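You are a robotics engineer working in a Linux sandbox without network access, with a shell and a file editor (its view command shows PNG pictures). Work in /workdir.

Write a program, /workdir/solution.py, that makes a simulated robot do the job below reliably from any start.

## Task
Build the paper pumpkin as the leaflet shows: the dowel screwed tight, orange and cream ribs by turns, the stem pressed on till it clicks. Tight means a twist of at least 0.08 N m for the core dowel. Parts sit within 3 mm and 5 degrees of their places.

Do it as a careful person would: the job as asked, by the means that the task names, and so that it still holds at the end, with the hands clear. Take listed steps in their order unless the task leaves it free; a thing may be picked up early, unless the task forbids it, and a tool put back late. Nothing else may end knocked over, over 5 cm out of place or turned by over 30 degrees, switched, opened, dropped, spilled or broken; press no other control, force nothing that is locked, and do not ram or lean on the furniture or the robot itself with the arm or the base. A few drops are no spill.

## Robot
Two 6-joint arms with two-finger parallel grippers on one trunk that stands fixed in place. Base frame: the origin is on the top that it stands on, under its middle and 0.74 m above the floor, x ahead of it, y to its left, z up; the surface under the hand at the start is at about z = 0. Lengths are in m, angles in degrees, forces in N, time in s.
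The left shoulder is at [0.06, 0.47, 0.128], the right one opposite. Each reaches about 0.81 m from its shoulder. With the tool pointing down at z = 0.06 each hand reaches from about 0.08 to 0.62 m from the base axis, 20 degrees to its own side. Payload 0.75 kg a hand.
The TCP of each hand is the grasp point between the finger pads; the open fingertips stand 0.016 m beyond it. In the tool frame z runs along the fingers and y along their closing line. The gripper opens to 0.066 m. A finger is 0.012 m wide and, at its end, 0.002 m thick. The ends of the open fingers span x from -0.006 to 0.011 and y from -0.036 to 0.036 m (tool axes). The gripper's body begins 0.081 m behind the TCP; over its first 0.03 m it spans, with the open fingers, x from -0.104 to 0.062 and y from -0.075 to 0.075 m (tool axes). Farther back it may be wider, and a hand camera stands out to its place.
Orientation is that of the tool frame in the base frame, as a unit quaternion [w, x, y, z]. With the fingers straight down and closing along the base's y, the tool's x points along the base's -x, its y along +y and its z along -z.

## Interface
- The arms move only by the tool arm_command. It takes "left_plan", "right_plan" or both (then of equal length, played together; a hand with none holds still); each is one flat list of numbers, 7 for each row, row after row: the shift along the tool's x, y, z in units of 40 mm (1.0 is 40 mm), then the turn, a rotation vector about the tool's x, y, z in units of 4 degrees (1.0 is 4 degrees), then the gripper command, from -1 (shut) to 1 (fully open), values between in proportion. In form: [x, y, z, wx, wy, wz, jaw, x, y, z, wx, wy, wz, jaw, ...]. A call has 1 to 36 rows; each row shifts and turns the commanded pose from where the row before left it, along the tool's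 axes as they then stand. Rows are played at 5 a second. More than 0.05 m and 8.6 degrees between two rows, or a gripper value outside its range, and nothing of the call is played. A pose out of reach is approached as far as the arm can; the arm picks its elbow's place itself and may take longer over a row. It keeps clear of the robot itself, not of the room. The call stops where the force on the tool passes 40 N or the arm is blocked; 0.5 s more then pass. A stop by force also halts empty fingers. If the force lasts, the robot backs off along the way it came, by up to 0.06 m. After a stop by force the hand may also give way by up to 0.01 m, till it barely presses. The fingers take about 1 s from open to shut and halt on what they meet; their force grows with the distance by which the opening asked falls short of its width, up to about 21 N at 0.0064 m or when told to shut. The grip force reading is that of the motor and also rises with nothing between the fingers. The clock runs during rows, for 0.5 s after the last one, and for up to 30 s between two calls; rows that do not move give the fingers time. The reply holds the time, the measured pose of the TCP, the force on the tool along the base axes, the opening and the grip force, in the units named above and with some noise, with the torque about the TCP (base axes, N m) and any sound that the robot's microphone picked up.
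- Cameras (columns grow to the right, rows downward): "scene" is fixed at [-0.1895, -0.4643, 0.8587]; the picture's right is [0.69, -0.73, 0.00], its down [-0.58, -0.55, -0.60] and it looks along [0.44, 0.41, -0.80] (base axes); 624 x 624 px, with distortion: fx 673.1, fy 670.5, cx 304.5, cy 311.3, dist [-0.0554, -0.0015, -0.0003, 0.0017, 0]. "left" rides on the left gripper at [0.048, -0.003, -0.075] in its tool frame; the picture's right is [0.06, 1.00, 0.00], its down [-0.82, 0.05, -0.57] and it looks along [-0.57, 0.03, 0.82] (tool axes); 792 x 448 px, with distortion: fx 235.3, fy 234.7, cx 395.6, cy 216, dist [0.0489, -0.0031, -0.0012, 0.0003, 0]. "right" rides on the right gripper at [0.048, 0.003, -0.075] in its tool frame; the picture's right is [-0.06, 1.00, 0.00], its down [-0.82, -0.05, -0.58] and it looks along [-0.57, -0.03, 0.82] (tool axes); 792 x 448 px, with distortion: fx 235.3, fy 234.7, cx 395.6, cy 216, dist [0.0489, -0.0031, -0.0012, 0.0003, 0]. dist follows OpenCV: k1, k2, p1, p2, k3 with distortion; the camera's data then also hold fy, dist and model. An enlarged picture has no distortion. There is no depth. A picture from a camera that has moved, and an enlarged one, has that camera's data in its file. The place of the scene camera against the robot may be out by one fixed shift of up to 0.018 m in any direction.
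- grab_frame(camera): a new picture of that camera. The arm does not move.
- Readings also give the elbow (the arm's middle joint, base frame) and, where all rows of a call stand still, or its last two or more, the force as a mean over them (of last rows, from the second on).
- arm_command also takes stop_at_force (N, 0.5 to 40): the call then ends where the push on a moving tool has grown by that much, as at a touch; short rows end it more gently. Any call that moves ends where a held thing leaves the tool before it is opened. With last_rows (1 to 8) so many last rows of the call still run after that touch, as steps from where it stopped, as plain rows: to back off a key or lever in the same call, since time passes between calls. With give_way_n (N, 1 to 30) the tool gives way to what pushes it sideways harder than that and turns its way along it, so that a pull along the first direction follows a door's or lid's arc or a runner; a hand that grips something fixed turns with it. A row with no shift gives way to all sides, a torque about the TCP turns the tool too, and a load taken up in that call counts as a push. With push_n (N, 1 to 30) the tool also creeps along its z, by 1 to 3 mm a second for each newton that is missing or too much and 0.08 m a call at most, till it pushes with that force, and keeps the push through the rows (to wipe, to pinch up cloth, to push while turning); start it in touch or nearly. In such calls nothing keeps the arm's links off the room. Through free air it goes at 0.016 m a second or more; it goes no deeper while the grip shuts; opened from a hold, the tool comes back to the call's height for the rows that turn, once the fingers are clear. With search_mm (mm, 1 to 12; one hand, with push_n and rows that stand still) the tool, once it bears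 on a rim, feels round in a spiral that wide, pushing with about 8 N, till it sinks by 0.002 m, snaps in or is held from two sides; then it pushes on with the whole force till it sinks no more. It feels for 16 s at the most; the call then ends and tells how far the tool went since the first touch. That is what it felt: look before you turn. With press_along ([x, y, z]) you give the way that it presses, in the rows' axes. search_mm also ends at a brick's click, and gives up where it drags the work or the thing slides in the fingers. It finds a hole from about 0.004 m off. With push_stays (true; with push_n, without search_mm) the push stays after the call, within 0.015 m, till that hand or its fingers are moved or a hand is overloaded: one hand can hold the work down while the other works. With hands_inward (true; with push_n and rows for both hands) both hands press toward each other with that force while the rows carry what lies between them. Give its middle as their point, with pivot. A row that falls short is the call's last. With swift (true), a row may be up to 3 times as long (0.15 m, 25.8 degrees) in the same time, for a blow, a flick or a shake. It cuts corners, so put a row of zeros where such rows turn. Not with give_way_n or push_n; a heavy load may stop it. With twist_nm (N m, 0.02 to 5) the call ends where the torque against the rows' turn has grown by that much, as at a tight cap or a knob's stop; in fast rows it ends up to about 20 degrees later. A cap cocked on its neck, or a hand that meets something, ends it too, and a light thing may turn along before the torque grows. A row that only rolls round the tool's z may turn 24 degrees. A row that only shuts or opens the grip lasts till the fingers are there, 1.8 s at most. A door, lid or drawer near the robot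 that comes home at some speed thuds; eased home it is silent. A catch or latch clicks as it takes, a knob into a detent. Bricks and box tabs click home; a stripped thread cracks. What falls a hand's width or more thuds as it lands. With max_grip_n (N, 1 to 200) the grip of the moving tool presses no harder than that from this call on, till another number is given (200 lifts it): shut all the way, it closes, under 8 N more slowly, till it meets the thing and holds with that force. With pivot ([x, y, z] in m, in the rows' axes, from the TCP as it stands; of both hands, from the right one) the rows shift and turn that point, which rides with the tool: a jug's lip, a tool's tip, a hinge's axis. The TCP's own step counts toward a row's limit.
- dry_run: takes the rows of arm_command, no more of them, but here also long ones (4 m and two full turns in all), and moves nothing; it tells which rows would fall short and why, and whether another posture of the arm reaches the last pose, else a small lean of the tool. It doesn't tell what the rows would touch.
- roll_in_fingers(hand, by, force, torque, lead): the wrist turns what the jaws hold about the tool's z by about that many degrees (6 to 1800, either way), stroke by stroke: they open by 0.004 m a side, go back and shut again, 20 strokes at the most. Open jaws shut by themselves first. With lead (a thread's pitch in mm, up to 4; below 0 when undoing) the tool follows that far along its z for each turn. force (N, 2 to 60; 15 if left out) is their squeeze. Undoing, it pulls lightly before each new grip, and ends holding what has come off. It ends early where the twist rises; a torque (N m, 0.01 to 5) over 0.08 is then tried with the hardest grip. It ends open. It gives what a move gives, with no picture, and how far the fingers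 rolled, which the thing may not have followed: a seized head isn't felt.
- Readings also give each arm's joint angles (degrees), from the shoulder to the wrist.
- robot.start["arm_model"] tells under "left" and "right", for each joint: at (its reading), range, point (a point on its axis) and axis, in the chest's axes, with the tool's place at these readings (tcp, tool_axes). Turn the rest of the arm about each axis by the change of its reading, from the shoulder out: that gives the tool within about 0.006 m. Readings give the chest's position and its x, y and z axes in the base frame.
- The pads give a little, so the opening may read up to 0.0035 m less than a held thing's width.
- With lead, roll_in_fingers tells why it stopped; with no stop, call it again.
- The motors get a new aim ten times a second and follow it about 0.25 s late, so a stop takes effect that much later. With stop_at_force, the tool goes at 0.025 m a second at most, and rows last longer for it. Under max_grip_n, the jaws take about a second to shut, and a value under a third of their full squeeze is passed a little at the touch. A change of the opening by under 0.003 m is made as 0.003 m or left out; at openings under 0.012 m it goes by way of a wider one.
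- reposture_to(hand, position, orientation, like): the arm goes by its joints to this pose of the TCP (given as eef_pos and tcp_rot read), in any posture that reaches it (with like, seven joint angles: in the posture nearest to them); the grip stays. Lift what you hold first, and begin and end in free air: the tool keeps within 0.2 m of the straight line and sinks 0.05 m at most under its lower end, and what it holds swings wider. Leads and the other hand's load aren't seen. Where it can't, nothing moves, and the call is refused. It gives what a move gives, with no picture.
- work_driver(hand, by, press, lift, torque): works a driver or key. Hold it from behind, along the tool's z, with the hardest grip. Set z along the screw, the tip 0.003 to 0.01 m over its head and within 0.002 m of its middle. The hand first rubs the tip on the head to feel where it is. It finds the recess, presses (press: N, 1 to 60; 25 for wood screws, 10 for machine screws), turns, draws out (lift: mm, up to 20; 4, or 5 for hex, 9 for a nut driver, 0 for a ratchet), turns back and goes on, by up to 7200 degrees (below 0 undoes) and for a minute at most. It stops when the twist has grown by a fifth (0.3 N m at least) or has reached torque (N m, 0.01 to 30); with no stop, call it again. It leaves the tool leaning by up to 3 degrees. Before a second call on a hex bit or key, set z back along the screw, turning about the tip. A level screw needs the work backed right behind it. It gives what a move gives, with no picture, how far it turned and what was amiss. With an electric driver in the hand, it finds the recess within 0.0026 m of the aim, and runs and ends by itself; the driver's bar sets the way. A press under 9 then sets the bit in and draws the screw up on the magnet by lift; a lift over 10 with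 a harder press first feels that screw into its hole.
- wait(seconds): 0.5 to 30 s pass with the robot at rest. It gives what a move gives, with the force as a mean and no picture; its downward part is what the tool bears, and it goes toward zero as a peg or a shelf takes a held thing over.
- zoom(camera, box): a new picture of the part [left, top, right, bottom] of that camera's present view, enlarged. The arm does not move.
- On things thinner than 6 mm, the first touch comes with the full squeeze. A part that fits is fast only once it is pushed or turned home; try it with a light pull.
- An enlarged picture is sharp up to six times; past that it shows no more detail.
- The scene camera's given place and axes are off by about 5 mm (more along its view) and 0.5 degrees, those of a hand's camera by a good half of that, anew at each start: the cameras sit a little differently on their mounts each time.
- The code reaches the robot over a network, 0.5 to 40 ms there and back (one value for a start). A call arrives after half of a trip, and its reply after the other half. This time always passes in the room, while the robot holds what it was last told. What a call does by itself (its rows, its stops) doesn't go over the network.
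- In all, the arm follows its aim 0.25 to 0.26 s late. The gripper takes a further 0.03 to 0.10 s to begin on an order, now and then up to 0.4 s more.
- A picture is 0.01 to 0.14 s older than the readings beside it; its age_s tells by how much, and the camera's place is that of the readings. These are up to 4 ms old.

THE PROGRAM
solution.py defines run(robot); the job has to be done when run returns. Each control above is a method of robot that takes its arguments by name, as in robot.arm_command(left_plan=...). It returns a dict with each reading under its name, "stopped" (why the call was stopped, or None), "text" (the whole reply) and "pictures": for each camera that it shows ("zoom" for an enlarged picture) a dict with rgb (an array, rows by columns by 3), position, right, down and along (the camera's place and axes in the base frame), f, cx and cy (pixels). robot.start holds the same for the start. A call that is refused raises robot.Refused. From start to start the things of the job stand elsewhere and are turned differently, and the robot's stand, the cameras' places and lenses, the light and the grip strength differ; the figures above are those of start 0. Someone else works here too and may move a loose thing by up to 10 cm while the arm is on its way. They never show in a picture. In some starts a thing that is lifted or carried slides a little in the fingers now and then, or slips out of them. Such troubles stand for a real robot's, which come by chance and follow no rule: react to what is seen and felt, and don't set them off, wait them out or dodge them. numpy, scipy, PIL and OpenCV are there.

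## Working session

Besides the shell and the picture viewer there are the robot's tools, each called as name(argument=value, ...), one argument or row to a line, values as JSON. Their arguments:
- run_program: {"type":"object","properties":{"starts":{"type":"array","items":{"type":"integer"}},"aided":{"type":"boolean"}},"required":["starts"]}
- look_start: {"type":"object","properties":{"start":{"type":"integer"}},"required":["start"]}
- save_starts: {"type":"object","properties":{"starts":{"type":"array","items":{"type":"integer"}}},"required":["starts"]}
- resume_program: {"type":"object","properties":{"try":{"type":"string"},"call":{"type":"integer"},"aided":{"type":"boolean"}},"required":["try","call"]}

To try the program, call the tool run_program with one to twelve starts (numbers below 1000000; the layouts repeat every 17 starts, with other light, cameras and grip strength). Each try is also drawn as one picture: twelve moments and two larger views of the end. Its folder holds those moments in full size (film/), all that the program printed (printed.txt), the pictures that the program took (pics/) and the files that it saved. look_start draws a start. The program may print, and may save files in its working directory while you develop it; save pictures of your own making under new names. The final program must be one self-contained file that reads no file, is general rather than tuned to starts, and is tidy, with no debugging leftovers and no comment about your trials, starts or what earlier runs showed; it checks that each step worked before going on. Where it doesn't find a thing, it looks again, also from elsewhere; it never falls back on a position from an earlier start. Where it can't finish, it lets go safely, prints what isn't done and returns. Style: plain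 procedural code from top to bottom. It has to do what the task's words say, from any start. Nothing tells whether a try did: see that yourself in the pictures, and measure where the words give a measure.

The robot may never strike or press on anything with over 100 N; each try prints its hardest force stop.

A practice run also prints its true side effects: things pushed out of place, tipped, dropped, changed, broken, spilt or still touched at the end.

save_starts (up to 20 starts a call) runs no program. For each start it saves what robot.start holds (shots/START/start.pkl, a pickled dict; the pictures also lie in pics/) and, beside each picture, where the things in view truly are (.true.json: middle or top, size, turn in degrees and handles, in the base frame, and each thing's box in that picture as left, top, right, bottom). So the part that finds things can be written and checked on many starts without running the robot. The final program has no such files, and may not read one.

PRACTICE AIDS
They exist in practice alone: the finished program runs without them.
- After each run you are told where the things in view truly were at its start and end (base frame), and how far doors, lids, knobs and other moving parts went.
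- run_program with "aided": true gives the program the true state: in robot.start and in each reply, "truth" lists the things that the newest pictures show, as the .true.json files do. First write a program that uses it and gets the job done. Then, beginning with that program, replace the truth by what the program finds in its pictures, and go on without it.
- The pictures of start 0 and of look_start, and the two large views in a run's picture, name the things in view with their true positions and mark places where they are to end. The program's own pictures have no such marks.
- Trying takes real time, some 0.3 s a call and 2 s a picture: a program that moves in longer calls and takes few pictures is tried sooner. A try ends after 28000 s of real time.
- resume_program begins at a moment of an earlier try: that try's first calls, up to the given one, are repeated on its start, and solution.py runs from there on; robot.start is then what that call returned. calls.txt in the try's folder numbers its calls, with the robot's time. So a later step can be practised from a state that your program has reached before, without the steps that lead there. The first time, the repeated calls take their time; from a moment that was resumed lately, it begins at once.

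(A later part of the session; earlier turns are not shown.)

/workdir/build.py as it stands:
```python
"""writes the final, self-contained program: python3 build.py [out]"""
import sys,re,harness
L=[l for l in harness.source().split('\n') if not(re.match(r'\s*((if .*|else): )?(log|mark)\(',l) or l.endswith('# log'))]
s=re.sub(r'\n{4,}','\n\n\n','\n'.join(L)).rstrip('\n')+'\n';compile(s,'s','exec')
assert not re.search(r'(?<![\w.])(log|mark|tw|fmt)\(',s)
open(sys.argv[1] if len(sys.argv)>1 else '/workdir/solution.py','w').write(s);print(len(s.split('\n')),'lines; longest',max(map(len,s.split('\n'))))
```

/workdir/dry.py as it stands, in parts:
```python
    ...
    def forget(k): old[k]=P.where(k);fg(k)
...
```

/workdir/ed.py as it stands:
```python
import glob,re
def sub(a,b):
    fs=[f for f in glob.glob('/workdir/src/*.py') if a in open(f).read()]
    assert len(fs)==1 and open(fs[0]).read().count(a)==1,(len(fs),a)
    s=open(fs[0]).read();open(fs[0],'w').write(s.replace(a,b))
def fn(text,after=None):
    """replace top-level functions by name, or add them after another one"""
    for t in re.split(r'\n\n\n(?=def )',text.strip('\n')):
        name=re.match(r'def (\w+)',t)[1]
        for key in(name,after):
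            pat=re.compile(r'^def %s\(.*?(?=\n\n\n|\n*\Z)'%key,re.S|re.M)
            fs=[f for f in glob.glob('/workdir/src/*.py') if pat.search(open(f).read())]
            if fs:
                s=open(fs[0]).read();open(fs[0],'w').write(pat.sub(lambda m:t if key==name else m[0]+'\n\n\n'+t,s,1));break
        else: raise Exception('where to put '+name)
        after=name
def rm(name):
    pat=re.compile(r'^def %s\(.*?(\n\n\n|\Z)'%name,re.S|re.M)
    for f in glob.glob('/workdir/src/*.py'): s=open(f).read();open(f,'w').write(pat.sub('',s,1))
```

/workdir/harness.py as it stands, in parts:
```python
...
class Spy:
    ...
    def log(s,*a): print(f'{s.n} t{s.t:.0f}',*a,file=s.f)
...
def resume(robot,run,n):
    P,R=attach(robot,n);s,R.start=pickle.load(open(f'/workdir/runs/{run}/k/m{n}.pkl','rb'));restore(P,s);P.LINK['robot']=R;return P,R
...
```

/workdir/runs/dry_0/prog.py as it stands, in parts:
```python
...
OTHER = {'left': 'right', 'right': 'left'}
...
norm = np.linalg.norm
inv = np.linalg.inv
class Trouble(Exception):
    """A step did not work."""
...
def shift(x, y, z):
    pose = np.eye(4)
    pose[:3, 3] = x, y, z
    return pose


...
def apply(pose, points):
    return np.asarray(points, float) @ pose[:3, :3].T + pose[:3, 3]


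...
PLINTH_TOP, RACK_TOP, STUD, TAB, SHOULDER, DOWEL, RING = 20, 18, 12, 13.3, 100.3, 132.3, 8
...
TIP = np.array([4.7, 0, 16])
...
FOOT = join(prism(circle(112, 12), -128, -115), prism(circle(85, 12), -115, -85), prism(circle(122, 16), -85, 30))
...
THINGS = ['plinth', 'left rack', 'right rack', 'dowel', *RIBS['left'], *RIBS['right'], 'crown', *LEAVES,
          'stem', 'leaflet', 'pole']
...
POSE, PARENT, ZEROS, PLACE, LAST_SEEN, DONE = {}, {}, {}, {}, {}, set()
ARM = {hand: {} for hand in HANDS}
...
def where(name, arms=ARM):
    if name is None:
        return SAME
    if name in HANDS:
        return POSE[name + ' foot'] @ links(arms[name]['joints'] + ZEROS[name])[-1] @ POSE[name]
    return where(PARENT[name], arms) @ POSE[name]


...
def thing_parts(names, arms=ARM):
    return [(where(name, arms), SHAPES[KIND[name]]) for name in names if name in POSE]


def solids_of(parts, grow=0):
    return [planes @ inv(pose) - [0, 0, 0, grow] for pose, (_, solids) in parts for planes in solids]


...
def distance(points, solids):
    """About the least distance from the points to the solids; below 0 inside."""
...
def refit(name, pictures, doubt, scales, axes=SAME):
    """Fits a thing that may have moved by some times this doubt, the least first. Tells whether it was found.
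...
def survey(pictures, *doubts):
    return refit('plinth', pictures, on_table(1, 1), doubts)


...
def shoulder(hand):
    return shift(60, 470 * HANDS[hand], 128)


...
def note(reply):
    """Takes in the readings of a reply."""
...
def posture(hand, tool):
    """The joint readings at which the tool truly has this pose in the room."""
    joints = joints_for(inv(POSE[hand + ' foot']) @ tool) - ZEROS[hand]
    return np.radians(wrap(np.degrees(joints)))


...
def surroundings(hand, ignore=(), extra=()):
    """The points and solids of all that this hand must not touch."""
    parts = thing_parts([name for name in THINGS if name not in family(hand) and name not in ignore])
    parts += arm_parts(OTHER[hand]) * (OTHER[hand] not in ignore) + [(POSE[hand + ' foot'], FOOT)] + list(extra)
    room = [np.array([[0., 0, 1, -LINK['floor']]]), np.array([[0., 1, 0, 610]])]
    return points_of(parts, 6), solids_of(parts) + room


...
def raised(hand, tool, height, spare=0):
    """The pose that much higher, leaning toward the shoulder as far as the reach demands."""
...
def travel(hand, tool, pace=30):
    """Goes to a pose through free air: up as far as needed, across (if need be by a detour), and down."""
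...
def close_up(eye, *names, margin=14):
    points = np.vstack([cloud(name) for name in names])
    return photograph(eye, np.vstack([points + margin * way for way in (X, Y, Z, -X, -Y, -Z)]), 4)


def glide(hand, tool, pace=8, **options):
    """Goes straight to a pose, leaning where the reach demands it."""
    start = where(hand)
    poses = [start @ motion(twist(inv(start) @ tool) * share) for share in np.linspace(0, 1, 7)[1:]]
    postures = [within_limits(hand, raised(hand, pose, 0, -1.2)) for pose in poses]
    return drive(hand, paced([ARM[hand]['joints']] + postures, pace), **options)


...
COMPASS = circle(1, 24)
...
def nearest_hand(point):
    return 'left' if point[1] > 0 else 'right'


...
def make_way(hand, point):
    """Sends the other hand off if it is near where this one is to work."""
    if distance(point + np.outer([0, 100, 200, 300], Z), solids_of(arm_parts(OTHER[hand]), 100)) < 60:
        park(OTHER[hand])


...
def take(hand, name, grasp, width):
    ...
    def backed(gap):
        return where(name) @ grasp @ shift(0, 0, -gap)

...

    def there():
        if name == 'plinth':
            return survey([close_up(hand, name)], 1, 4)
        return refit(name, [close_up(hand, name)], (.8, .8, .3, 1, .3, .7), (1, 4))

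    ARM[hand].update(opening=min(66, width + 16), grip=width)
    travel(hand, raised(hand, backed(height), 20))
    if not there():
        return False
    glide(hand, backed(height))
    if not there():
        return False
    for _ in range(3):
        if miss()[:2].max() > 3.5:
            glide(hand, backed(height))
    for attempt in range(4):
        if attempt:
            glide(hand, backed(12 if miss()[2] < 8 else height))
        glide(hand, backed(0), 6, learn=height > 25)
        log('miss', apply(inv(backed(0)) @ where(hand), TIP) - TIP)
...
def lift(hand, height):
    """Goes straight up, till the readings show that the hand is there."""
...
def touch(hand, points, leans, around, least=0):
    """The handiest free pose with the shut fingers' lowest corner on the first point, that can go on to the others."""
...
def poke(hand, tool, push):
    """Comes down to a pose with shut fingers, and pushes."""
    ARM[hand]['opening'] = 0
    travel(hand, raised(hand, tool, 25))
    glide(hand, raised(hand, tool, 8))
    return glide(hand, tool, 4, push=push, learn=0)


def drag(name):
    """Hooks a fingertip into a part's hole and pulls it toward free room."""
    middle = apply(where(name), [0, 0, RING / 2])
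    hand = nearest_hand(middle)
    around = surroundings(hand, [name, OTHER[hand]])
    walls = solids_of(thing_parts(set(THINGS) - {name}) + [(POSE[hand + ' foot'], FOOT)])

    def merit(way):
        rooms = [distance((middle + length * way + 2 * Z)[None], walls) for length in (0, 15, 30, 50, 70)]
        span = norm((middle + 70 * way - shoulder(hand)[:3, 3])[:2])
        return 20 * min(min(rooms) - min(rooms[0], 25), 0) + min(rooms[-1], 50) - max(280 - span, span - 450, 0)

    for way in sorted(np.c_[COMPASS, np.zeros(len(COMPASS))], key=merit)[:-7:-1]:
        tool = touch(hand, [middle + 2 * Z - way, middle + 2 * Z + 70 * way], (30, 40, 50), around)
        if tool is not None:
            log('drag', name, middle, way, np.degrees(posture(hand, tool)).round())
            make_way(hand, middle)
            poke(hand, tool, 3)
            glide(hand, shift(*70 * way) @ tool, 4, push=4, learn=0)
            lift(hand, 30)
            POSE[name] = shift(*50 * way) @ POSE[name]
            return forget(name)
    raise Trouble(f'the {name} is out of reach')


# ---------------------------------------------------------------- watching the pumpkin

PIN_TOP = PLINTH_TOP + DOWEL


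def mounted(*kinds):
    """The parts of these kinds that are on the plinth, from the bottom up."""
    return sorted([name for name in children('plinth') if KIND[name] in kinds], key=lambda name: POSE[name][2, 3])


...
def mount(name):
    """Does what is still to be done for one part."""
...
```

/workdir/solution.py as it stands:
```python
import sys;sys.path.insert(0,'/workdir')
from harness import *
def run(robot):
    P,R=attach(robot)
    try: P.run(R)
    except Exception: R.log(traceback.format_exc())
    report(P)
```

View /workdir/v/a.png

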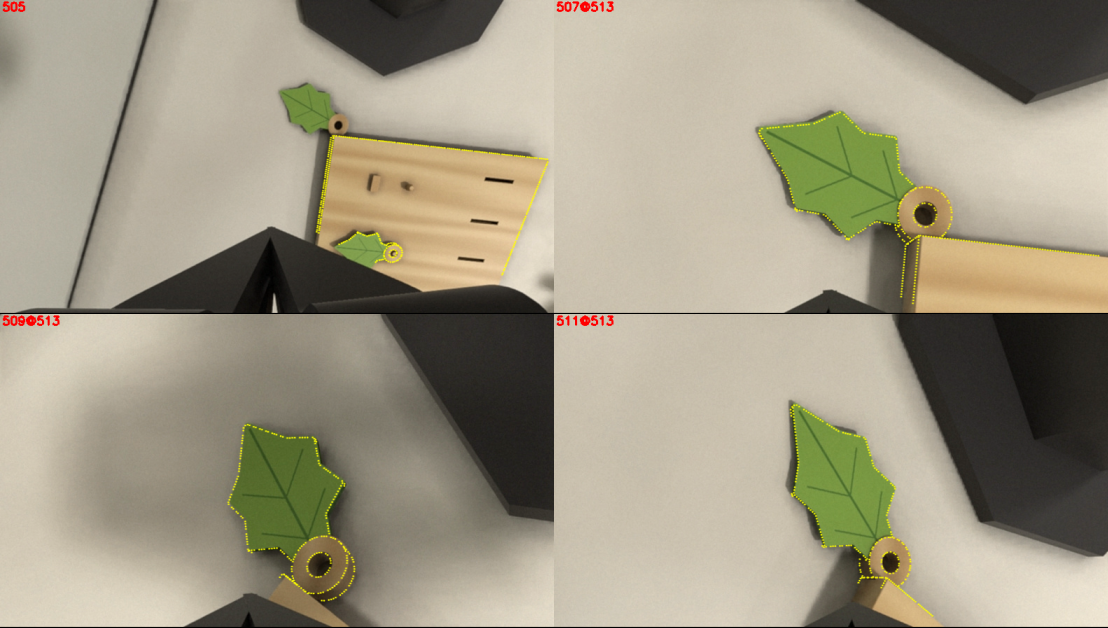

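```bash
cd /workdir && cat > e52.py <<'EOF'
from ed import *
fn('''
def still_there(hand, name):
    """Looks from close by whether a thing is about where it was."""
    if name == 'plinth':
        return survey([close_up(hand, name)], 1, 4)
    return refit(name, [close_up(hand, name)], (.8, .8, .3, 1, .3, .7), (1, 4))
''','overlap')
sub('''    def there():
        if name == 'plinth':
            return survey([close_up(hand, name)], 1, 4)
        return refit(name, [close_up(hand, name)], (.8, .8, .3, 1, .3, .7), (1, 4))

''','')
sub('''    if not there():
        return False
    glide(hand, backed(height))
    if not there():
''','''    if not still_there(hand, name):
        return False
    glide(hand, backed(height))
    if not still_there(hand, name):
''')
fn('''
def drag(name):
    """Hooks a fingertip into a part's hole and pulls it toward free room."""
    middle = apply(where(name), [0, 0, RING / 2]) + 2 * Z
    hand = nearest_hand(middle)
    around = surroundings(hand, [name, OTHER[hand]])
    walls = solids_of(thing_parts(set(THINGS) - {name}) + [(POSE[hand + ' foot'], FOOT)])

    def merit(way):
        rooms = [distance((middle + length * way)[None], walls) for length in (0, 15, 30, 50, 70)]
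        span = norm((middle + 70 * way - shoulder(hand)[:3, 3])[:2])
        return 20 * min(min(rooms) - min(rooms[0], 25), 0) + min(rooms[-1], 50) - max(280 - span, span - 450, 0)

    ways = sorted(np.c_[COMPASS, np.zeros(len(COMPASS))], key=merit, reverse=True)
    for way, leans in product(ways[:12], ((30, 40, 50), (22,), (15,))):
        tool = touch(hand, [middle - way, middle + 70 * way], leans, around)
        if tool is not None:
            break
    else:
        raise Trouble(f'the {name} is out of reach')
    log('drag', name, middle, way, leans, np.degrees(posture(hand, tool)).round())
    hook, ARM[hand]['opening'] = inv(where(name)) @ tool, 20
    make_way(hand, middle)
    travel(hand, raised(hand, tool, 35))
    if still_there(hand, name):
        tool = shift(0, 0, -2) @ where(name) @ hook
        poke(hand, tool, 3)
        log('hooked', apply(inv(tool) @ where(hand), TIP) - TIP, ARM[hand]['force'])
        glide(hand, shift(*70 * way) @ tool, 4, push=4, learn=0)
        log('dragged', apply(inv(shift(*70 * way) @ tool) @ where(hand), TIP) - TIP, ARM[hand]['force'])
        lift(hand, 30)
        POSE[name] = shift(*50 * way) @ POSE[name]
    forget(name)
''')
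EOF
python3 e52.py && cat > sol_res.py <<'EOF'
import sys;sys.path.insert(0,'/workdir')
from harness import *
def run(robot):
    P,R=resume(robot,'043_start48',497);P.note(robot.start)
    try:
        P.mount('leaf 1')
    except Exception: R.log(traceback.format_exc())
EOF
cp sol_res.py solution.py
```

```text
(no output)
```

resume_program(
  try="043_start48",
  call=497,
)

```text
start 48: the program ran to its end; ended at 938 s after 78 calls; force stops 0; side effects: none; picture: runs/044_start48/film.png
truly, at the start (base frame, m): pumpkin plinth middle [0.337, -0.056, 0.016], turned -98.0 degrees; orange pumpkin rib middle [0.228, 0.166, 0.062], turned -92.0 degrees; cream pumpkin rib middle [0.193, -0.286, 0.062], turned -69.0 degrees; orange pumpkin rib middle [0.271, 0.165, 0.062], turned -92.0 degrees; cream pumpkin rib middle [0.233, -0.27, 0.062], turned -69.0 degrees; orange pumpkin rib middle [0.314, 0.163, 0.062], turned -92.0 degrees; cream pumpkin rib middle [0.273, -0.255, 0.062], turned -69.0 degrees; orange pumpkin rib middle [0.357, 0.161, 0.062], turned -92.0 degrees; cream pumpkin rib middle [0.313, -0.239, 0.062], turned -69.0 degrees; orange pumpkin rib middle [0.4, 0.16, 0.062], turned -92.0 degrees; cream pumpkin rib middle [0.353, -0.223, 0.062], turned -69.0 degrees; pumpkin crown middle [0.314, 0.078, 0.004], turned -104.0 degrees; pumpkin leaf middle [0.22, -0.474, 0.01], turned -91.0 degrees; pumpkin leaf middle [0.311, -0.352, 0.022], turned -69.0 degrees; core dowel middle [0.364, 0.274, 0.07], turned 88.0 degrees; pumpkin stem middle [0.396, -0.359, 0.035], turned 7.0 degrees
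truly, at the end (base frame, m): pumpkin plinth middle [0.214, 0.004, 0.016], turned -100.0 degrees; orange pumpkin rib middle [0.177, -0.032, 0.064], turned -135.0 degrees; cream pumpkin rib middle [0.202, -0.047, 0.064], turned -100.0 degrees; orange pumpkin rib middle [0.168, 0.029, 0.064], turned 152.0 degrees; cream pumpkin rib middle [0.26, -0.02, 0.064], turned -28.0 degrees; orange pumpkin rib middle [0.266, 0.011, 0.064], turned 8.0 degrees; cream pumpkin rib middle [0.162, -0.006, 0.064], turned -172.0 degrees; orange pumpkin rib middle [0.237, -0.043, 0.064], turned -64.0 degrees; cream pumpkin rib middle [0.251, 0.04, 0.064], turned 44.0 degrees; orange pumpkin rib middle [0.223, 0.056, 0.064], turned 80.0 degrees; cream pumpkin rib middle [0.191, 0.051, 0.064], turned 116.0 degrees; pumpkin crown middle [0.214, 0.004, 0.124], turned -100.0 degrees; pumpkin leaf middle [0.239, -0.009, 0.13], turned -27.0 degrees; pumpkin leaf middle [0.319, -0.357, 0.022], turned -66.0 degrees; core dowel middle [0.214, 0.004, 0.086], turned 52.0 degrees; pumpkin stem middle [0.403, -0.359, 0.035], turned 10.0 degrees
```

```bash
cd /workdir && python3 lg.py '044*' | tail -40
```

```text
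== 044_start48
497 drag leaf 1 [217.8 -448.9 20.8] [0.8 -0.5 0] (30, 40, 50) [10 -0 137 -1 72 -7]
    499r:le43 le95
502 hooked [-1.6 0.7 0.8] [0.4 0.6 4.2]
503 dragged [-5.1 1.4 0.1] [-8.1 0.2 0.6]
    509r:le96 le77
513 drag leaf 1 [217.1 -447.0 6.1] [0.7 -0.7 0] (22,) [0 -5 144 8 62 -17]
    515r:le98 le98
518 hooked [0.0 0.2 -0.8] [1 0.8 16.2]
519 dragged [-0.4 0.9 -0.9] [-8 3.9 7.3]
    524r:le97 le72
528 plan leaf 1 right [-7.4 0 17.5 179.3 -0 15.6] [-5 -8 143 0 48 -39]
    530r:le1 le1 532r:le97 le97
533 miss [0.8 0.5 0.4]
534 taken leaf 1 19.0 [-0.5 0.0 -0.8 0.3 0.0 -0.0]
535 MARK held leaf 1
    538l,540l,543l,545l (10) .. le96 le96
547 hover [1.0 -2.4 28.9]
    550l:pl86 552l:le88 le88 le88
555 in [1.2 -2.5 29.4] [0.5 -1.8 23.2] 9.3
555 hover [1.2 -2.5 29.4]
    558l:pl87 560l:le96 le96 le96
563 in [0.8 -1.6 30.0] [-0.0 -1.9 22.4] 0.9
564 in [0.8 -1.6 30.0] [-0.1 -1.0 16.3] -2.3
    566l:pl87 568l:le85 le84 le85
569 seat [0.5 -0.2 -0.7] [-0.1 0.0 0.3] [0.2 6.4 14.5]
571 MARK in leaf 1
    572l:pl87 574l:le56 le96 le96
575 RESULT leaf 1 True [-0.4 -0.1 0.4 0.7 6.6 0.1]
575 MARK done leaf 1
```

```bash
cd /workdir && python3 build.py && cp solution.py tidy_1.py
```

```text
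1801 lines; longest 129
```

run_program(
  starts=[100,101,102,103,104,105,106,107,108,109,110,116],
)

```text
start 100: the program ran to its end; ended at 1056 s after 645 calls; force stops 0; side effects: none; picture: runs/045_start100/film.png
truly, at the start (base frame, m): pumpkin plinth middle [0.397, -0.076, 0.016], turned -68.0 degrees; orange pumpkin rib middle [0.296, 0.148, 0.062], turned -80.0 degrees; cream pumpkin rib middle [0.256, -0.26, 0.062], turned -84.0 degrees; orange pumpkin rib middle [0.338, 0.156, 0.062], turned -80.0 degrees; cream pumpkin rib middle [0.299, -0.256, 0.062], turned -84.0 degrees; orange pumpkin rib middle [0.381, 0.163, 0.062], turned -80.0 degrees; cream pumpkin rib middle [0.342, -0.252, 0.062], turned -84.0 degrees; orange pumpkin rib middle [0.423, 0.17, 0.062], turned -80.0 degrees; cream pumpkin rib middle [0.384, -0.247, 0.062], turned -84.0 degrees; orange pumpkin rib middle [0.465, 0.177, 0.062], turned -80.0 degrees; cream pumpkin rib middle [0.427, -0.243, 0.062], turned -84.0 degrees; pumpkin crown middle [0.195, 0.019, 0.004], turned -60.0 degrees; pumpkin leaf middle [0.282, -0.363, 0.022], turned -84.0 degrees; pumpkin leaf middle [0.352, -0.356, 0.022], turned -84.0 degrees; core dowel middle [0.406, 0.281, 0.07], turned 100.0 degrees; pumpkin stem middle [0.553, -0.296, 0.017], turned 47.0 degrees
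truly, at the end (base frame, m): pumpkin plinth middle [0.215, 0.001, 0.016], turned -70.0 degrees; orange pumpkin rib middle [0.174, -0.031, 0.064], turned -142.0 degrees; cream pumpkin rib middle [0.258, -0.028, 0.064], turned -34.0 degrees; orange pumpkin rib middle [0.267, 0.002, 0.064], turned 2.0 degrees; cream pumpkin rib middle [0.256, 0.033, 0.064], turned 38.0 degrees; orange pumpkin rib middle [0.171, 0.03, 0.064], turned 146.0 degrees; cream pumpkin rib middle [0.163, -0.001, 0.064], turned -178.0 degrees; orange pumpkin rib middle [0.23, 0.052, 0.064], turned 74.0 degrees; cream pumpkin rib middle [0.197, 0.05, 0.064], turned 110.0 degrees; orange pumpkin rib middle [0.233, -0.048, 0.064], turned -70.0 degrees; cream pumpkin rib middle [0.204, -0.05, 0.064], turned -106.0 degrees; pumpkin crown middle [0.215, 0.001, 0.124], turned -69.0 degrees; pumpkin leaf middle [0.189, -0.01, 0.139], turned -157.0 degrees; pumpkin leaf middle [0.238, -0.015, 0.132], turned -34.0 degrees; core dowel middle [0.215, 0.001, 0.086], turned 47.0 degrees; pumpkin stem middle [0.215, 0.001, 0.162], turned 87.0 degrees
The pumpkin is built.

start 101: the program ran to its end; ended at 918 s after 585 calls; force stops 0; side effects: none; picture: runs/045_start101/film.png
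truly, at the start (base frame, m): pumpkin plinth middle [0.282, -0.033, 0.016], turned -115.0 degrees; orange pumpkin rib middle [0.237, 0.158, 0.062], turned -90.0 degrees; cream pumpkin rib middle [0.263, -0.256, 0.062], turned -95.0 degrees; orange pumpkin rib middle [0.28, 0.158, 0.062], turned -90.0 degrees; cream pumpkin rib middle [0.305, -0.259, 0.062], turned -95.0 degrees; orange pumpkin rib middle [0.323, 0.158, 0.062], turned -90.0 degrees; cream pumpkin rib middle [0.348, -0.263, 0.062], turned -95.0 degrees; orange pumpkin rib middle [0.366, 0.158, 0.062], turned -90.0 degrees; cream pumpkin rib middle [0.391, -0.266, 0.062], turned -95.0 degrees; orange pumpkin rib middle [0.409, 0.158, 0.062], turned -90.0 degrees; cream pumpkin rib middle [0.434, -0.27, 0.062], turned -95.0 degrees; pumpkin crown middle [0.177, 0.195, 0.004], turned -101.0 degrees; pumpkin leaf middle [0.153, -0.359, 0.002], turned 170.0 degrees; pumpkin leaf middle [0.34, -0.368, 0.022], turned -95.0 degrees; core dowel middle [0.368, 0.27, 0.07], turned 90.0 degrees; pumpkin stem middle [0.386, -0.371, 0.035], turned 110.0 degrees
truly, at the end (base frame, m): pumpkin plinth middle [0.211, 0.001, 0.016], turned -115.0 degrees; orange pumpkin rib middle [0.165, -0.025, 0.064], turned -151.0 degrees; cream pumpkin rib middle [0.252, -0.033, 0.064], turned -43.0 degrees; orange pumpkin rib middle [0.263, -0.005, 0.064], turned -7.0 degrees; cream pumpkin rib middle [0.257, 0.027, 0.064], turned 30.0 degrees; orange pumpkin rib middle [0.173, 0.037, 0.064], turned 138.0 degrees; cream pumpkin rib middle [0.159, 0.007, 0.064], turned 173.0 degrees; orange pumpkin rib middle [0.222, -0.051, 0.064], turned -78.0 degrees; cream pumpkin rib middle [0.201, 0.052, 0.064], turned 101.0 degrees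; orange pumpkin rib middle [0.233, 0.049, 0.064], turned 66.0 degrees; cream pumpkin rib middle [0.189, -0.047, 0.064], turned -115.0 degrees; pumpkin crown middle [0.211, 0.001, 0.124], turned -114.0 degrees; pumpkin leaf middle [0.184, -0.005, 0.139], turned -168.0 degrees; pumpkin leaf middle [0.232, -0.018, 0.132], turned -43.0 degrees; core dowel middle [0.211, 0.001, 0.086], turned -81.0 degrees; pumpkin stem middle [0.211, 0.001, 0.162], turned 157.0 degrees
The pumpkin is built.

start 102: the program ran to its end; ended at 935 s after 600 calls; force stops 0; side effects: none; picture: runs/045_start102/film.png
truly, at the start (base frame, m): pumpkin plinth middle [0.384, -0.026, 0.016], turned -70.0 degrees; orange pumpkin rib middle [0.274, 0.162, 0.062], turned -89.0 degrees; cream pumpkin rib middle [0.317, -0.247, 0.062], turned -90.0 degrees; orange pumpkin rib middle [0.317, 0.163, 0.062], turned -89.0 degrees; cream pumpkin rib middle [0.36, -0.248, 0.062], turned -90.0 degrees; orange pumpkin rib middle [0.36, 0.164, 0.062], turned -89.0 degrees; cream pumpkin rib middle [0.403, -0.248, 0.062], turned -90.0 degrees; orange pumpkin rib middle [0.403, 0.165, 0.062], turned -89.0 degrees; cream pumpkin rib middle [0.446, -0.248, 0.062], turned -90.0 degrees; orange pumpkin rib middle [0.446, 0.166, 0.062], turned -89.0 degrees; cream pumpkin rib middle [0.489, -0.249, 0.062], turned -90.0 degrees; pumpkin crown middle [0.229, 0.055, 0.004], turned -142.0 degrees; pumpkin leaf middle [0.216, -0.343, 0.002], turned -9.0 degrees; pumpkin leaf middle [0.402, -0.353, 0.022], turned -90.0 degrees; core dowel middle [0.402, 0.277, 0.07], turned 91.0 degrees; pumpkin stem middle [0.495, -0.436, 0.01], turned 177.0 degrees
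truly, at the end (base frame, m): pumpkin plinth middle [0.213, 0.002, 0.016], turned -70.0 degrees; orange pumpkin rib middle [0.172, -0.03, 0.064], turned -142.0 degrees; cream pumpkin rib middle [0.256, -0.027, 0.064], turned -34.0 degrees; orange pumpkin rib middle [0.17, 0.032, 0.064], turned 146.0 degrees; cream pumpkin rib middle [0.253, 0.037, 0.064], turned 38.0 degrees; orange pumpkin rib middle [0.266, 0.004, 0.064], turned 2.0 degrees; cream pumpkin rib middle [0.161, 0.001, 0.064], turned -178.0 degrees; orange pumpkin rib middle [0.228, 0.052, 0.064], turned 74.0 degrees; cream pumpkin rib middle [0.195, 0.051, 0.064], turned 110.0 degrees; orange pumpkin rib middle [0.231, -0.047, 0.064], turned -70.0 degrees; cream pumpkin rib middle [0.198, -0.048, 0.064], turned -106.0 degrees; pumpkin crown middle [0.213, 0.003, 0.124], turned -142.0 degrees; pumpkin leaf middle [0.187, -0.008, 0.14], turned -159.0 degrees; pumpkin leaf middle [0.237, -0.012, 0.132], turned -32.0 degrees; core dowel middle [0.213, 0.002, 0.086], turned 32.0 degrees; pumpkin stem middle [0.213, 0.002, 0.162], turned 35.0 degrees
The pumpkin is built.

start 103: the program ran to its end; ended at 907 s after 608 calls; force stops 0; side effects: none; picture: runs/045_start103/film.png
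truly, at the start (base frame, m): pumpkin plinth middle [0.309, -0.056, 0.016], turned -103.0 degrees; cream pumpkin rib middle [0.221, -0.268, 0.062], turned -81.0 degrees; orange pumpkin rib middle [0.28, 0.144, 0.062], turned -88.0 degrees; cream pumpkin rib middle [0.264, -0.261, 0.062], turned -81.0 degrees; orange pumpkin rib middle [0.323, 0.145, 0.062], turned -88.0 degrees; cream pumpkin rib middle [0.306, -0.254, 0.062], turned -81.0 degrees; orange pumpkin rib middle [0.366, 0.146, 0.062], turned -88.0 degrees; cream pumpkin rib middle [0.349, -0.248, 0.062], turned -81.0 degrees; orange pumpkin rib middle [0.409, 0.148, 0.062], turned -88.0 degrees; cream pumpkin rib middle [0.391, -0.241, 0.062], turned -81.0 degrees; pumpkin crown middle [0.24, 0.311, 0.018], turned -3.0 degrees; pumpkin leaf middle [0.245, -0.444, 0.014], turned -83.0 degrees; pumpkin leaf middle [0.322, -0.358, 0.022], turned -81.0 degrees; core dowel middle [0.364, 0.259, 0.07], turned 92.0 degrees; pumpkin stem middle [0.482, -0.39, 0.017], turned 81.0 degrees; right rib rack middle [0.314, -0.305, 0.014], turned -81.0 degrees
truly, at the end (base frame, m): pumpkin plinth middle [0.203, -0.007, 0.016], turned -103.0 degrees; orange pumpkin rib middle [0.164, -0.041, 0.064], turned -139.0 degrees; cream pumpkin rib middle [0.248, -0.034, 0.064], turned -31.0 degrees; orange pumpkin rib middle [0.159, 0.02, 0.064], turned 149.0 degrees; cream pumpkin rib middle [0.243, 0.027, 0.064], turned 41.0 degrees; orange pumpkin rib middle [0.255, -0.003, 0.064], turned 4.0 degrees; cream pumpkin rib middle [0.183, 0.041, 0.064], turned 113.0 degrees; orange pumpkin rib middle [0.215, 0.044, 0.064], turned 77.0 degrees; cream pumpkin rib middle [0.151, -0.008, 0.064], turned -175.0 degrees;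 orange pumpkin rib middle [0.224, -0.055, 0.064], turned -67.0 degrees; cream pumpkin rib middle [0.191, -0.057, 0.064], turned -103.0 degrees; pumpkin crown middle [0.203, -0.007, 0.124], turned 150.0 degrees; pumpkin leaf middle [0.224, 0.012, 0.132], turned 43.0 degrees; pumpkin leaf middle [0.207, -0.035, 0.14], turned -82.0 degrees; core dowel middle [0.203, -0.007, 0.086], turned 126.0 degrees; pumpkin stem middle [0.203, -0.007, 0.162], turned 139.0 degrees
The pumpkin is built.

start 104: the program ran to its end; ended at 909 s after 573 calls; force stops 0; side effects: none; picture: runs/045_start104/film.png
truly, at the start (base frame, m): pumpkin plinth middle [0.3, -0.072, 0.016], turned -87.0 degrees; orange pumpkin rib middle [0.237, 0.158, 0.062], turned -90.0 degrees; cream pumpkin rib middle [0.237, -0.248, 0.062], turned -90.0 degrees; orange pumpkin rib middle [0.28, 0.158, 0.062], turned -90.0 degrees; cream pumpkin rib middle [0.28, -0.248, 0.062], turned -90.0 degrees; orange pumpkin rib middle [0.323, 0.158, 0.062], turned -90.0 degrees; cream pumpkin rib middle [0.323, -0.248, 0.062], turned -90.0 degrees; orange pumpkin rib middle [0.366, 0.158, 0.062], turned -90.0 degrees; cream pumpkin rib middle [0.366, -0.248, 0.062], turned -90.0 degrees; orange pumpkin rib middle [0.409, 0.158, 0.062], turned -90.0 degrees; cream pumpkin rib middle [0.409, -0.248, 0.062], turned -90.0 degrees; pumpkin crown middle [0.421, 0.056, 0.004], turned 72.0 degrees; pumpkin leaf middle [0.239, -0.374, 0.022], turned 23.0 degrees; pumpkin leaf middle [0.323, -0.353, 0.022], turned -90.0 degrees; core dowel middle [0.368, 0.27, 0.07], turned 90.0 degrees; pumpkin stem middle [0.413, -0.429, 0.017], turned 143.0 degrees
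truly, at the end (base frame, m): pumpkin plinth middle [0.214, 0.007, 0.016], turned -90.0 degrees; orange pumpkin rib middle [0.164, -0.008, 0.064], turned -162.0 degrees; cream pumpkin rib middle [0.245, -0.035, 0.064], turned -54.0 degrees; orange pumpkin rib middle [0.214, -0.045, 0.064], turned -90.0 degrees; cream pumpkin rib middle [0.264, 0.023, 0.064], turned 18.0 degrees; orange pumpkin rib middle [0.264, -0.009, 0.064], turned -18.0 degrees; cream pumpkin rib middle [0.165, 0.024, 0.064], turned 161.0 degrees; orange pumpkin rib middle [0.245, 0.05, 0.064], turned 54.0 degrees; cream pumpkin rib middle [0.183, -0.035, 0.064], turned -126.0 degrees; orange pumpkin rib middle [0.184, 0.05, 0.064], turned 125.0 degrees; cream pumpkin rib middle [0.215, 0.06, 0.064], turned 89.0 degrees; pumpkin crown middle [0.214, 0.007, 0.124], turned 53.0 degrees; pumpkin leaf middle [0.186, 0.007, 0.14], turned -180.0 degrees; pumpkin leaf middle [0.231, -0.015, 0.132], turned -54.0 degrees; core dowel middle [0.214, 0.007, 0.086], turned 55.0 degrees; pumpkin stem middle [0.214, 0.007, 0.162], turned -150.0 degrees
The pumpkin is built.

start 105: the program ran to its end; ended at 921 s after 607 calls; force stops 0; side effects: none; picture: runs/045_start105/film.png
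truly, at the start (base frame, m): pumpkin plinth middle [0.28, -0.028, 0.016], turned -66.0 degrees; orange pumpkin rib middle [0.237, 0.158, 0.062], turned -90.0 degrees; cream pumpkin rib middle [0.237, -0.248, 0.062], turned -90.0 degrees; orange pumpkin rib middle [0.28, 0.158, 0.062], turned -90.0 degrees; cream pumpkin rib middle [0.28, -0.248, 0.062], turned -90.0 degrees; orange pumpkin rib middle [0.323, 0.158, 0.062], turned -90.0 degrees; cream pumpkin rib middle [0.323, -0.248, 0.062], turned -90.0 degrees; orange pumpkin rib middle [0.366, 0.158, 0.062], turned -90.0 degrees; cream pumpkin rib middle [0.366, -0.248, 0.062], turned -90.0 degrees; orange pumpkin rib middle [0.409, 0.158, 0.062], turned -90.0 degrees; cream pumpkin rib middle [0.409, -0.248, 0.062], turned -90.0 degrees; pumpkin crown middle [0.402, 0.326, 0.018], turned 22.0 degrees; pumpkin leaf middle [0.205, -0.38, 0.014], turned -53.0 degrees; pumpkin leaf middle [0.323, -0.353, 0.022], turned -90.0 degrees; core dowel middle [0.368, 0.27, 0.07], turned 90.0 degrees; pumpkin stem middle [0.396, -0.428, 0.017], turned 126.0 degrees
truly, at the end (base frame, m): pumpkin plinth middle [0.22, 0.005, 0.016], turned -66.0 degrees; orange pumpkin rib middle [0.181, -0.03, 0.064], turned -138.0 degrees; cream pumpkin rib middle [0.265, -0.021, 0.064], turned -30.0 degrees; orange pumpkin rib middle [0.175, 0.031, 0.064], turned 151.0 degrees; cream pumpkin rib middle [0.168, 0.0, 0.064], turned -174.0 degrees; orange pumpkin rib middle [0.272, 0.01, 0.064], turned 6.0 degrees; cream pumpkin rib middle [0.199, 0.052, 0.064], turned 114.0 degrees; orange pumpkin rib middle [0.241, -0.043, 0.064], turned -66.0 degrees; cream pumpkin rib middle [0.26, 0.038, 0.064], turned 42.0 degrees; orange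 pumpkin rib middle [0.231, 0.056, 0.064], turned 78.0 degrees; cream pumpkin rib middle [0.209, -0.046, 0.064], turned -102.0 degrees; pumpkin crown middle [0.22, 0.005, 0.124], turned -66.0 degrees; pumpkin leaf middle [0.241, 0.024, 0.132], turned 42.0 degrees; pumpkin leaf middle [0.224, -0.023, 0.14], turned -81.0 degrees; core dowel middle [0.22, 0.005, 0.086], turned 51.0 degrees; pumpkin stem middle [0.22, 0.005, 0.162], turned -171.0 degrees
The pumpkin is built.

start 106: the program ran to its end; ended at 929 s after 594 calls; force stops 0; side effects: none; picture: runs/045_start106/film.png
truly, at the start (base frame, m): pumpkin plinth middle [0.279, -0.014, 0.016], turned -109.0 degrees; orange pumpkin rib middle [0.257, 0.147, 0.062], turned -88.0 degrees; cream pumpkin rib middle [0.227, -0.225, 0.062], turned -103.0 degrees; orange pumpkin rib middle [0.3, 0.149, 0.062], turned -88.0 degrees; cream pumpkin rib middle [0.268, -0.235, 0.062], turned -103.0 degrees; orange pumpkin rib middle [0.343, 0.15, 0.062], turned -88.0 degrees; cream pumpkin rib middle [0.31, -0.245, 0.062], turned -103.0 degrees; orange pumpkin rib middle [0.386, 0.152, 0.062], turned -88.0 degrees; cream pumpkin rib middle [0.352, -0.255, 0.062], turned -103.0 degrees; orange pumpkin rib middle [0.429, 0.153, 0.062], turned -88.0 degrees; cream pumpkin rib middle [0.394, -0.264, 0.062], turned -103.0 degrees; pumpkin crown middle [0.203, 0.169, 0.004], turned 114.0 degrees; pumpkin leaf middle [0.147, -0.329, 0.002], turned 32.0 degrees; pumpkin leaf middle [0.286, -0.347, 0.022], turned -103.0 degrees; core dowel middle [0.384, 0.264, 0.07], turned 92.0 degrees; pumpkin stem middle [0.379, -0.416, 0.035], turned -133.0 degrees
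truly, at the end (base frame, m): pumpkin plinth middle [0.209, 0.008, 0.016], turned -109.0 degrees; orange pumpkin rib middle [0.167, -0.022, 0.064], turned -145.0 degrees; cream pumpkin rib middle [0.192, -0.042, 0.064], turned -109.0 degrees; orange pumpkin rib middle [0.261, 0.007, 0.064], turned -1.0 degrees; cream pumpkin rib middle [0.252, -0.021, 0.064], turned -37.0 degrees; orange pumpkin rib middle [0.225, -0.042, 0.064], turned -73.0 degrees; cream pumpkin rib middle [0.156, 0.012, 0.064], turned 179.0 degrees; orange pumpkin rib middle [0.167, 0.039, 0.064], turned 143.0 degrees; cream pumpkin rib middle [0.252, 0.038, 0.064], turned 35.0 degrees; orange pumpkin rib middle [0.226, 0.057, 0.064], turned 71.0 degrees; cream pumpkin rib middle [0.194, 0.058, 0.064], turned 107.0 degrees; pumpkin crown middle [0.209, 0.008, 0.124], turned 108.0 degrees; pumpkin leaf middle [0.183, -0.002, 0.139], turned -160.0 degrees; pumpkin leaf middle [0.232, -0.009, 0.132], turned -37.0 degrees; core dowel middle [0.209, 0.008, 0.086], turned 59.0 degrees; pumpkin stem middle [0.209, 0.008, 0.162], turned -78.0 degrees
The pumpkin is built.

start 107: the program ran to its end; ended at 1051 s after 644 calls; force stops 0; side effects: none; picture: runs/045_start107/film.png
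truly, at the start (base frame, m): pumpkin plinth middle [0.31, -0.032, 0.016], turned -74.0 degrees; orange pumpkin rib middle [0.242, 0.146, 0.062], turned -91.0 degrees; cream pumpkin rib middle [0.252, -0.26, 0.062], turned -88.0 degrees; orange pumpkin rib middle [0.285, 0.145, 0.062], turned -91.0 degrees; cream pumpkin rib middle [0.295, -0.259, 0.062], turned -88.0 degrees; orange pumpkin rib middle [0.328, 0.144, 0.062], turned -91.0 degrees; cream pumpkin rib middle [0.338, -0.257, 0.062], turned -88.0 degrees; orange pumpkin rib middle [0.371, 0.143, 0.062], turned -91.0 degrees; cream pumpkin rib middle [0.381, -0.255, 0.062], turned -88.0 degrees; orange pumpkin rib middle [0.414, 0.142, 0.062], turned -91.0 degrees; cream pumpkin rib middle [0.424, -0.254, 0.062], turned -88.0 degrees; pumpkin crown middle [0.176, 0.243, 0.004], turned 33.0 degrees; pumpkin leaf middle [0.193, -0.327, 0.002], turned 125.0 degrees; pumpkin leaf middle [0.342, -0.362, 0.022], turned -88.0 degrees; core dowel middle [0.375, 0.255, 0.07], turned 89.0 degrees; pumpkin stem middle [0.45, -0.36, 0.035], turned -10.0 degrees
truly, at the end (base frame, m): pumpkin plinth middle [0.21, -0.006, 0.016], turned -68.0 degrees; orange pumpkin rib middle [0.17, -0.04, 0.064], turned -140.0 degrees; cream pumpkin rib middle [0.254, -0.034, 0.064], turned -32.0 degrees; orange pumpkin rib middle [0.166, 0.022, 0.064], turned 148.0 degrees; cream pumpkin rib middle [0.25, 0.027, 0.064], turned 40.0 degrees; orange pumpkin rib middle [0.262, -0.003, 0.064], turned 4.0 degrees; cream pumpkin rib middle [0.19, 0.042, 0.064], turned 112.0 degrees; orange pumpkin rib middle [0.22, 0.045, 0.064], turned 76.0 degrees; cream pumpkin rib middle [0.158, -0.01, 0.064], turned -176.0 degrees; orange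 pumpkin rib middle [0.23, -0.055, 0.064], turned -67.0 degrees; cream pumpkin rib middle [0.198, -0.057, 0.064], turned -104.0 degrees; pumpkin crown middle [0.21, -0.006, 0.124], turned 41.0 degrees; pumpkin leaf middle [0.184, -0.018, 0.139], turned -156.0 degrees; pumpkin leaf middle [0.234, -0.021, 0.132], turned -33.0 degrees; core dowel middle [0.21, -0.006, 0.086], turned 64.0 degrees; pumpkin stem middle [0.21, -0.006, 0.162], turned 49.0 degrees
The pumpkin is built.

start 108: the program ran to its end; ended at 1179 s after 799 calls; force stops 4, the hardest at 44 N; side effects: none; picture: runs/045_start108/film.png
truly, at the start (base frame, m): pumpkin plinth middle [0.306, -0.072, 0.016], turned -114.0 degrees; orange pumpkin rib middle [0.241, 0.155, 0.062], turned -90.0 degrees; cream pumpkin rib middle [0.238, -0.266, 0.062], turned -83.0 degrees; orange pumpkin rib middle [0.284, 0.155, 0.062], turned -90.0 degrees; cream pumpkin rib middle [0.281, -0.261, 0.062], turned -83.0 degrees; orange pumpkin rib middle [0.327, 0.155, 0.062], turned -90.0 degrees; cream pumpkin rib middle [0.323, -0.256, 0.062], turned -83.0 degrees; orange pumpkin rib middle [0.37, 0.156, 0.062], turned -90.0 degrees; cream pumpkin rib middle [0.366, -0.251, 0.062], turned -83.0 degrees; orange pumpkin rib middle [0.413, 0.156, 0.062], turned -90.0 degrees; cream pumpkin rib middle [0.409, -0.245, 0.062], turned -83.0 degrees; pumpkin crown middle [0.18, 0.13, 0.004], turned -97.0 degrees; pumpkin leaf middle [0.268, -0.436, 0.014], turned 132.0 degrees; pumpkin leaf middle [0.336, -0.36, 0.022], turned -83.0 degrees; core dowel middle [0.371, 0.268, 0.07], turned 90.0 degrees; pumpkin stem middle [0.487, -0.362, 0.017], turned -34.0 degrees
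truly, at the end (base frame, m): pumpkin plinth middle [0.218, 0.0, 0.016], turned -111.0 degrees; orange pumpkin rib middle [0.173, -0.026, 0.064], turned -147.0 degrees; cream pumpkin rib middle [0.259, -0.033, 0.064], turned -39.0 degrees; orange pumpkin rib middle [0.27, -0.003, 0.064], turned -3.0 degrees; cream pumpkin rib middle [0.263, 0.026, 0.064], turned 33.0 degrees; orange pumpkin rib middle [0.178, 0.033, 0.064], turned 141.0 degrees; cream pumpkin rib middle [0.166, 0.003, 0.064], turned 177.0 degrees; orange pumpkin rib middle [0.237, 0.049, 0.064], turned 69.0 degrees; cream pumpkin rib middle [0.205, 0.05, 0.064], turned 105.0 degrees; orange pumpkin rib middle [0.231, -0.05, 0.064], turned -75.0 degrees; cream pumpkin rib middle [0.202, -0.05, 0.064], turned -111.0 degrees; pumpkin crown middle [0.218, 0.0, 0.124], turned -111.0 degrees; pumpkin leaf middle [0.19, 0.002, 0.132], turned 176.0 degrees; pumpkin leaf middle [0.236, 0.022, 0.14], turned 50.0 degrees; core dowel middle [0.218, 0.0, 0.086], turned 76.0 degrees; pumpkin stem middle [0.218, 0.0, 0.162], turned 17.0 degrees
Trying again: the dowel does not go in.
Trying again: the right arm was stopped.
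Trying again: the stem has not clicked home.
Trying again: the left arm was stopped.
Trying again: the stem has not clicked home.
Trying again: the left arm was stopped.
Giving up: the left arm was stopped. Not done: stem.

start 109: the program ran to its end; ended at 882 s after 581 calls; force stops 0; side effects: none; picture: runs/045_start109/film.png
truly, at the start (base frame, m): pumpkin plinth middle [0.283, -0.025, 0.016], turned -104.0 degrees; orange pumpkin rib middle [0.217, 0.144, 0.062], turned -80.0 degrees; cream pumpkin rib middle [0.21, -0.258, 0.062], turned -87.0 degrees; orange pumpkin rib middle [0.259, 0.151, 0.062], turned -80.0 degrees; cream pumpkin rib middle [0.253, -0.256, 0.062], turned -87.0 degrees; orange pumpkin rib middle [0.301, 0.159, 0.062], turned -80.0 degrees; cream pumpkin rib middle [0.296, -0.254, 0.062], turned -87.0 degrees; orange pumpkin rib middle [0.344, 0.166, 0.062], turned -80.0 degrees; cream pumpkin rib middle [0.339, -0.252, 0.062], turned -87.0 degrees; orange pumpkin rib middle [0.386, 0.174, 0.062], turned -80.0 degrees; cream pumpkin rib middle [0.382, -0.25, 0.062], turned -87.0 degrees; pumpkin crown middle [0.201, 0.319, 0.015], turned -21.0 degrees; pumpkin leaf middle [0.222, -0.368, 0.022], turned 176.0 degrees; pumpkin leaf middle [0.301, -0.359, 0.022], turned -87.0 degrees; core dowel middle [0.326, 0.277, 0.07], turned 100.0 degrees; pumpkin stem middle [0.359, -0.454, 0.017], turned -114.0 degrees
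truly, at the end (base frame, m): pumpkin plinth middle [0.211, -0.009, 0.016], turned -103.0 degrees; orange pumpkin rib middle [0.17, -0.041, 0.064], turned -139.0 degrees; cream pumpkin rib middle [0.256, -0.035, 0.064], turned -31.0 degrees; orange pumpkin rib middle [0.263, -0.004, 0.064], turned 5.0 degrees; cream pumpkin rib middle [0.25, 0.026, 0.064], turned 42.0 degrees; orange pumpkin rib middle [0.166, 0.018, 0.064], turned 149.0 degrees; cream pumpkin rib middle [0.193, 0.04, 0.064], turned 113.0 degrees; orange pumpkin rib middle [0.222, 0.042, 0.064], turned 78.0 degrees; cream pumpkin rib middle [0.159, -0.014, 0.064], turned -175.0 degrees; orange pumpkin rib middle [0.232, -0.056, 0.064], turned -66.0 degrees; cream pumpkin rib middle [0.2, -0.06, 0.064], turned -102.0 degrees; pumpkin crown middle [0.211, -0.009, 0.124], turned 149.0 degrees; pumpkin leaf middle [0.183, -0.012, 0.132], turned -173.0 degrees; pumpkin leaf middle [0.226, 0.016, 0.14], turned 59.0 degrees; core dowel middle [0.211, -0.009, 0.086], turned 66.0 degrees; pumpkin stem middle [0.211, -0.009, 0.162], turned -53.0 degrees
The pumpkin is built.

start 110: the program ran to its end; ended at 1041 s after 660 calls; force stops 0; side effects: none; picture: runs/045_start110/film.png
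truly, at the start (base frame, m): pumpkin plinth middle [0.323, -0.016, 0.016], turned -89.0 degrees; orange pumpkin rib middle [0.287, 0.171, 0.062], turned -94.0 degrees; cream pumpkin rib middle [0.295, -0.244, 0.062], turned -90.0 degrees; orange pumpkin rib middle [0.33, 0.168, 0.062], turned -94.0 degrees; cream pumpkin rib middle [0.338, -0.244, 0.062], turned -90.0 degrees; orange pumpkin rib middle [0.373, 0.165, 0.062], turned -94.0 degrees; cream pumpkin rib middle [0.381, -0.245, 0.062], turned -90.0 degrees; orange pumpkin rib middle [0.416, 0.162, 0.062], turned -94.0 degrees; cream pumpkin rib middle [0.424, -0.245, 0.062], turned -90.0 degrees; orange pumpkin rib middle [0.459, 0.159, 0.062], turned -94.0 degrees; cream pumpkin rib middle [0.467, -0.245, 0.062], turned -90.0 degrees; pumpkin crown middle [0.211, 0.031, 0.004], turned 12.0 degrees; pumpkin leaf middle [0.254, -0.394, 0.011], turned 72.0 degrees; pumpkin leaf middle [0.38, -0.35, 0.022], turned -90.0 degrees; core dowel middle [0.426, 0.274, 0.07], turned 86.0 degrees; pumpkin stem middle [0.437, -0.437, 0.017], turned 90.0 degrees
truly, at the end (base frame, m): pumpkin plinth middle [0.211, 0.007, 0.016], turned -85.0 degrees; orange pumpkin rib middle [0.184, -0.037, 0.064], turned -121.0 degrees; cream pumpkin rib middle [0.262, -0.005, 0.064], turned -14.0 degrees; orange pumpkin rib middle [0.16, 0.019, 0.064], turned 167.0 degrees; cream pumpkin rib middle [0.177, 0.046, 0.064], turned 132.0 degrees; orange pumpkin rib middle [0.259, 0.027, 0.064], turned 23.0 degrees; cream pumpkin rib middle [0.161, -0.011, 0.064], turned -157.0 degrees; orange pumpkin rib middle [0.245, -0.033, 0.064], turned -49.0 degrees; cream pumpkin rib middle [0.238, 0.052, 0.064], turned 59.0 degrees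; orange pumpkin rib middle [0.207, 0.059, 0.064], turned 95.0 degrees; cream pumpkin rib middle [0.215, -0.045, 0.064], turned -85.0 degrees; pumpkin crown middle [0.211, 0.007, 0.124], turned 25.0 degrees; pumpkin leaf middle [0.191, -0.013, 0.139], turned -136.0 degrees; pumpkin leaf middle [0.239, 0.001, 0.132], turned -12.0 degrees; core dowel middle [0.211, 0.007, 0.086], turned 38.0 degrees; pumpkin stem middle [0.211, 0.007, 0.162], turned 151.0 degrees
The pumpkin is built.

start 116: the program ran to its end; ended at 1047 s after 687 calls; force stops 0; side effects: none; picture: runs/045_start116/film.png
truly, at the start (base frame, m): pumpkin plinth middle [0.337, -0.057, 0.016], turned -98.0 degrees; orange pumpkin rib middle [0.228, 0.166, 0.062], turned -92.0 degrees; cream pumpkin rib middle [0.193, -0.286, 0.062], turned -69.0 degrees; orange pumpkin rib middle [0.271, 0.165, 0.062], turned -92.0 degrees; cream pumpkin rib middle [0.233, -0.271, 0.062], turned -69.0 degrees; orange pumpkin rib middle [0.314, 0.163, 0.062], turned -92.0 degrees; cream pumpkin rib middle [0.273, -0.255, 0.062], turned -69.0 degrees; orange pumpkin rib middle [0.357, 0.161, 0.062], turned -92.0 degrees; cream pumpkin rib middle [0.313, -0.239, 0.062], turned -69.0 degrees; orange pumpkin rib middle [0.4, 0.159, 0.062], turned -92.0 degrees; cream pumpkin rib middle [0.353, -0.223, 0.062], turned -69.0 degrees; pumpkin crown middle [0.314, 0.078, 0.004], turned -104.0 degrees; pumpkin leaf middle [0.219, -0.474, 0.01], turned -91.0 degrees; pumpkin leaf middle [0.311, -0.353, 0.022], turned -69.0 degrees; core dowel middle [0.364, 0.273, 0.07], turned 88.0 degrees; pumpkin stem middle [0.395, -0.359, 0.035], turned 7.0 degrees
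truly, at the end (base frame, m): pumpkin plinth middle [0.21, 0.001, 0.016], turned -95.0 degrees; orange pumpkin rib middle [0.176, -0.038, 0.064], turned -131.0 degrees; cream pumpkin rib middle [0.258, -0.019, 0.064], turned -24.0 degrees; orange pumpkin rib middle [0.162, 0.022, 0.064], turned 157.0 degrees; cream pumpkin rib middle [0.183, 0.046, 0.064], turned 121.0 degrees; orange pumpkin rib middle [0.261, 0.013, 0.064], turned 13.0 degrees; cream pumpkin rib middle [0.244, 0.041, 0.064], turned 49.0 degrees; orange pumpkin rib middle [0.237, -0.044, 0.064], turned -59.0 degrees; cream pumpkin rib middle [0.158, -0.008, 0.064], turned -167.0 degrees; orange pumpkin rib middle [0.215, 0.053, 0.064], turned 85.0 degrees; cream pumpkin rib middle [0.206, -0.051, 0.064], turned -95.0 degrees; pumpkin crown middle [0.21, 0.002, 0.124], turned -131.0 degrees; pumpkin leaf middle [0.236, -0.008, 0.132], turned -20.0 degrees; pumpkin leaf middle [0.186, -0.014, 0.139], turned -147.0 degrees; core dowel middle [0.21, 0.001, 0.086], turned -19.0 degrees; pumpkin stem middle [0.21, 0.001, 0.162], turned 60.0 degrees
The pumpkin is built.
```

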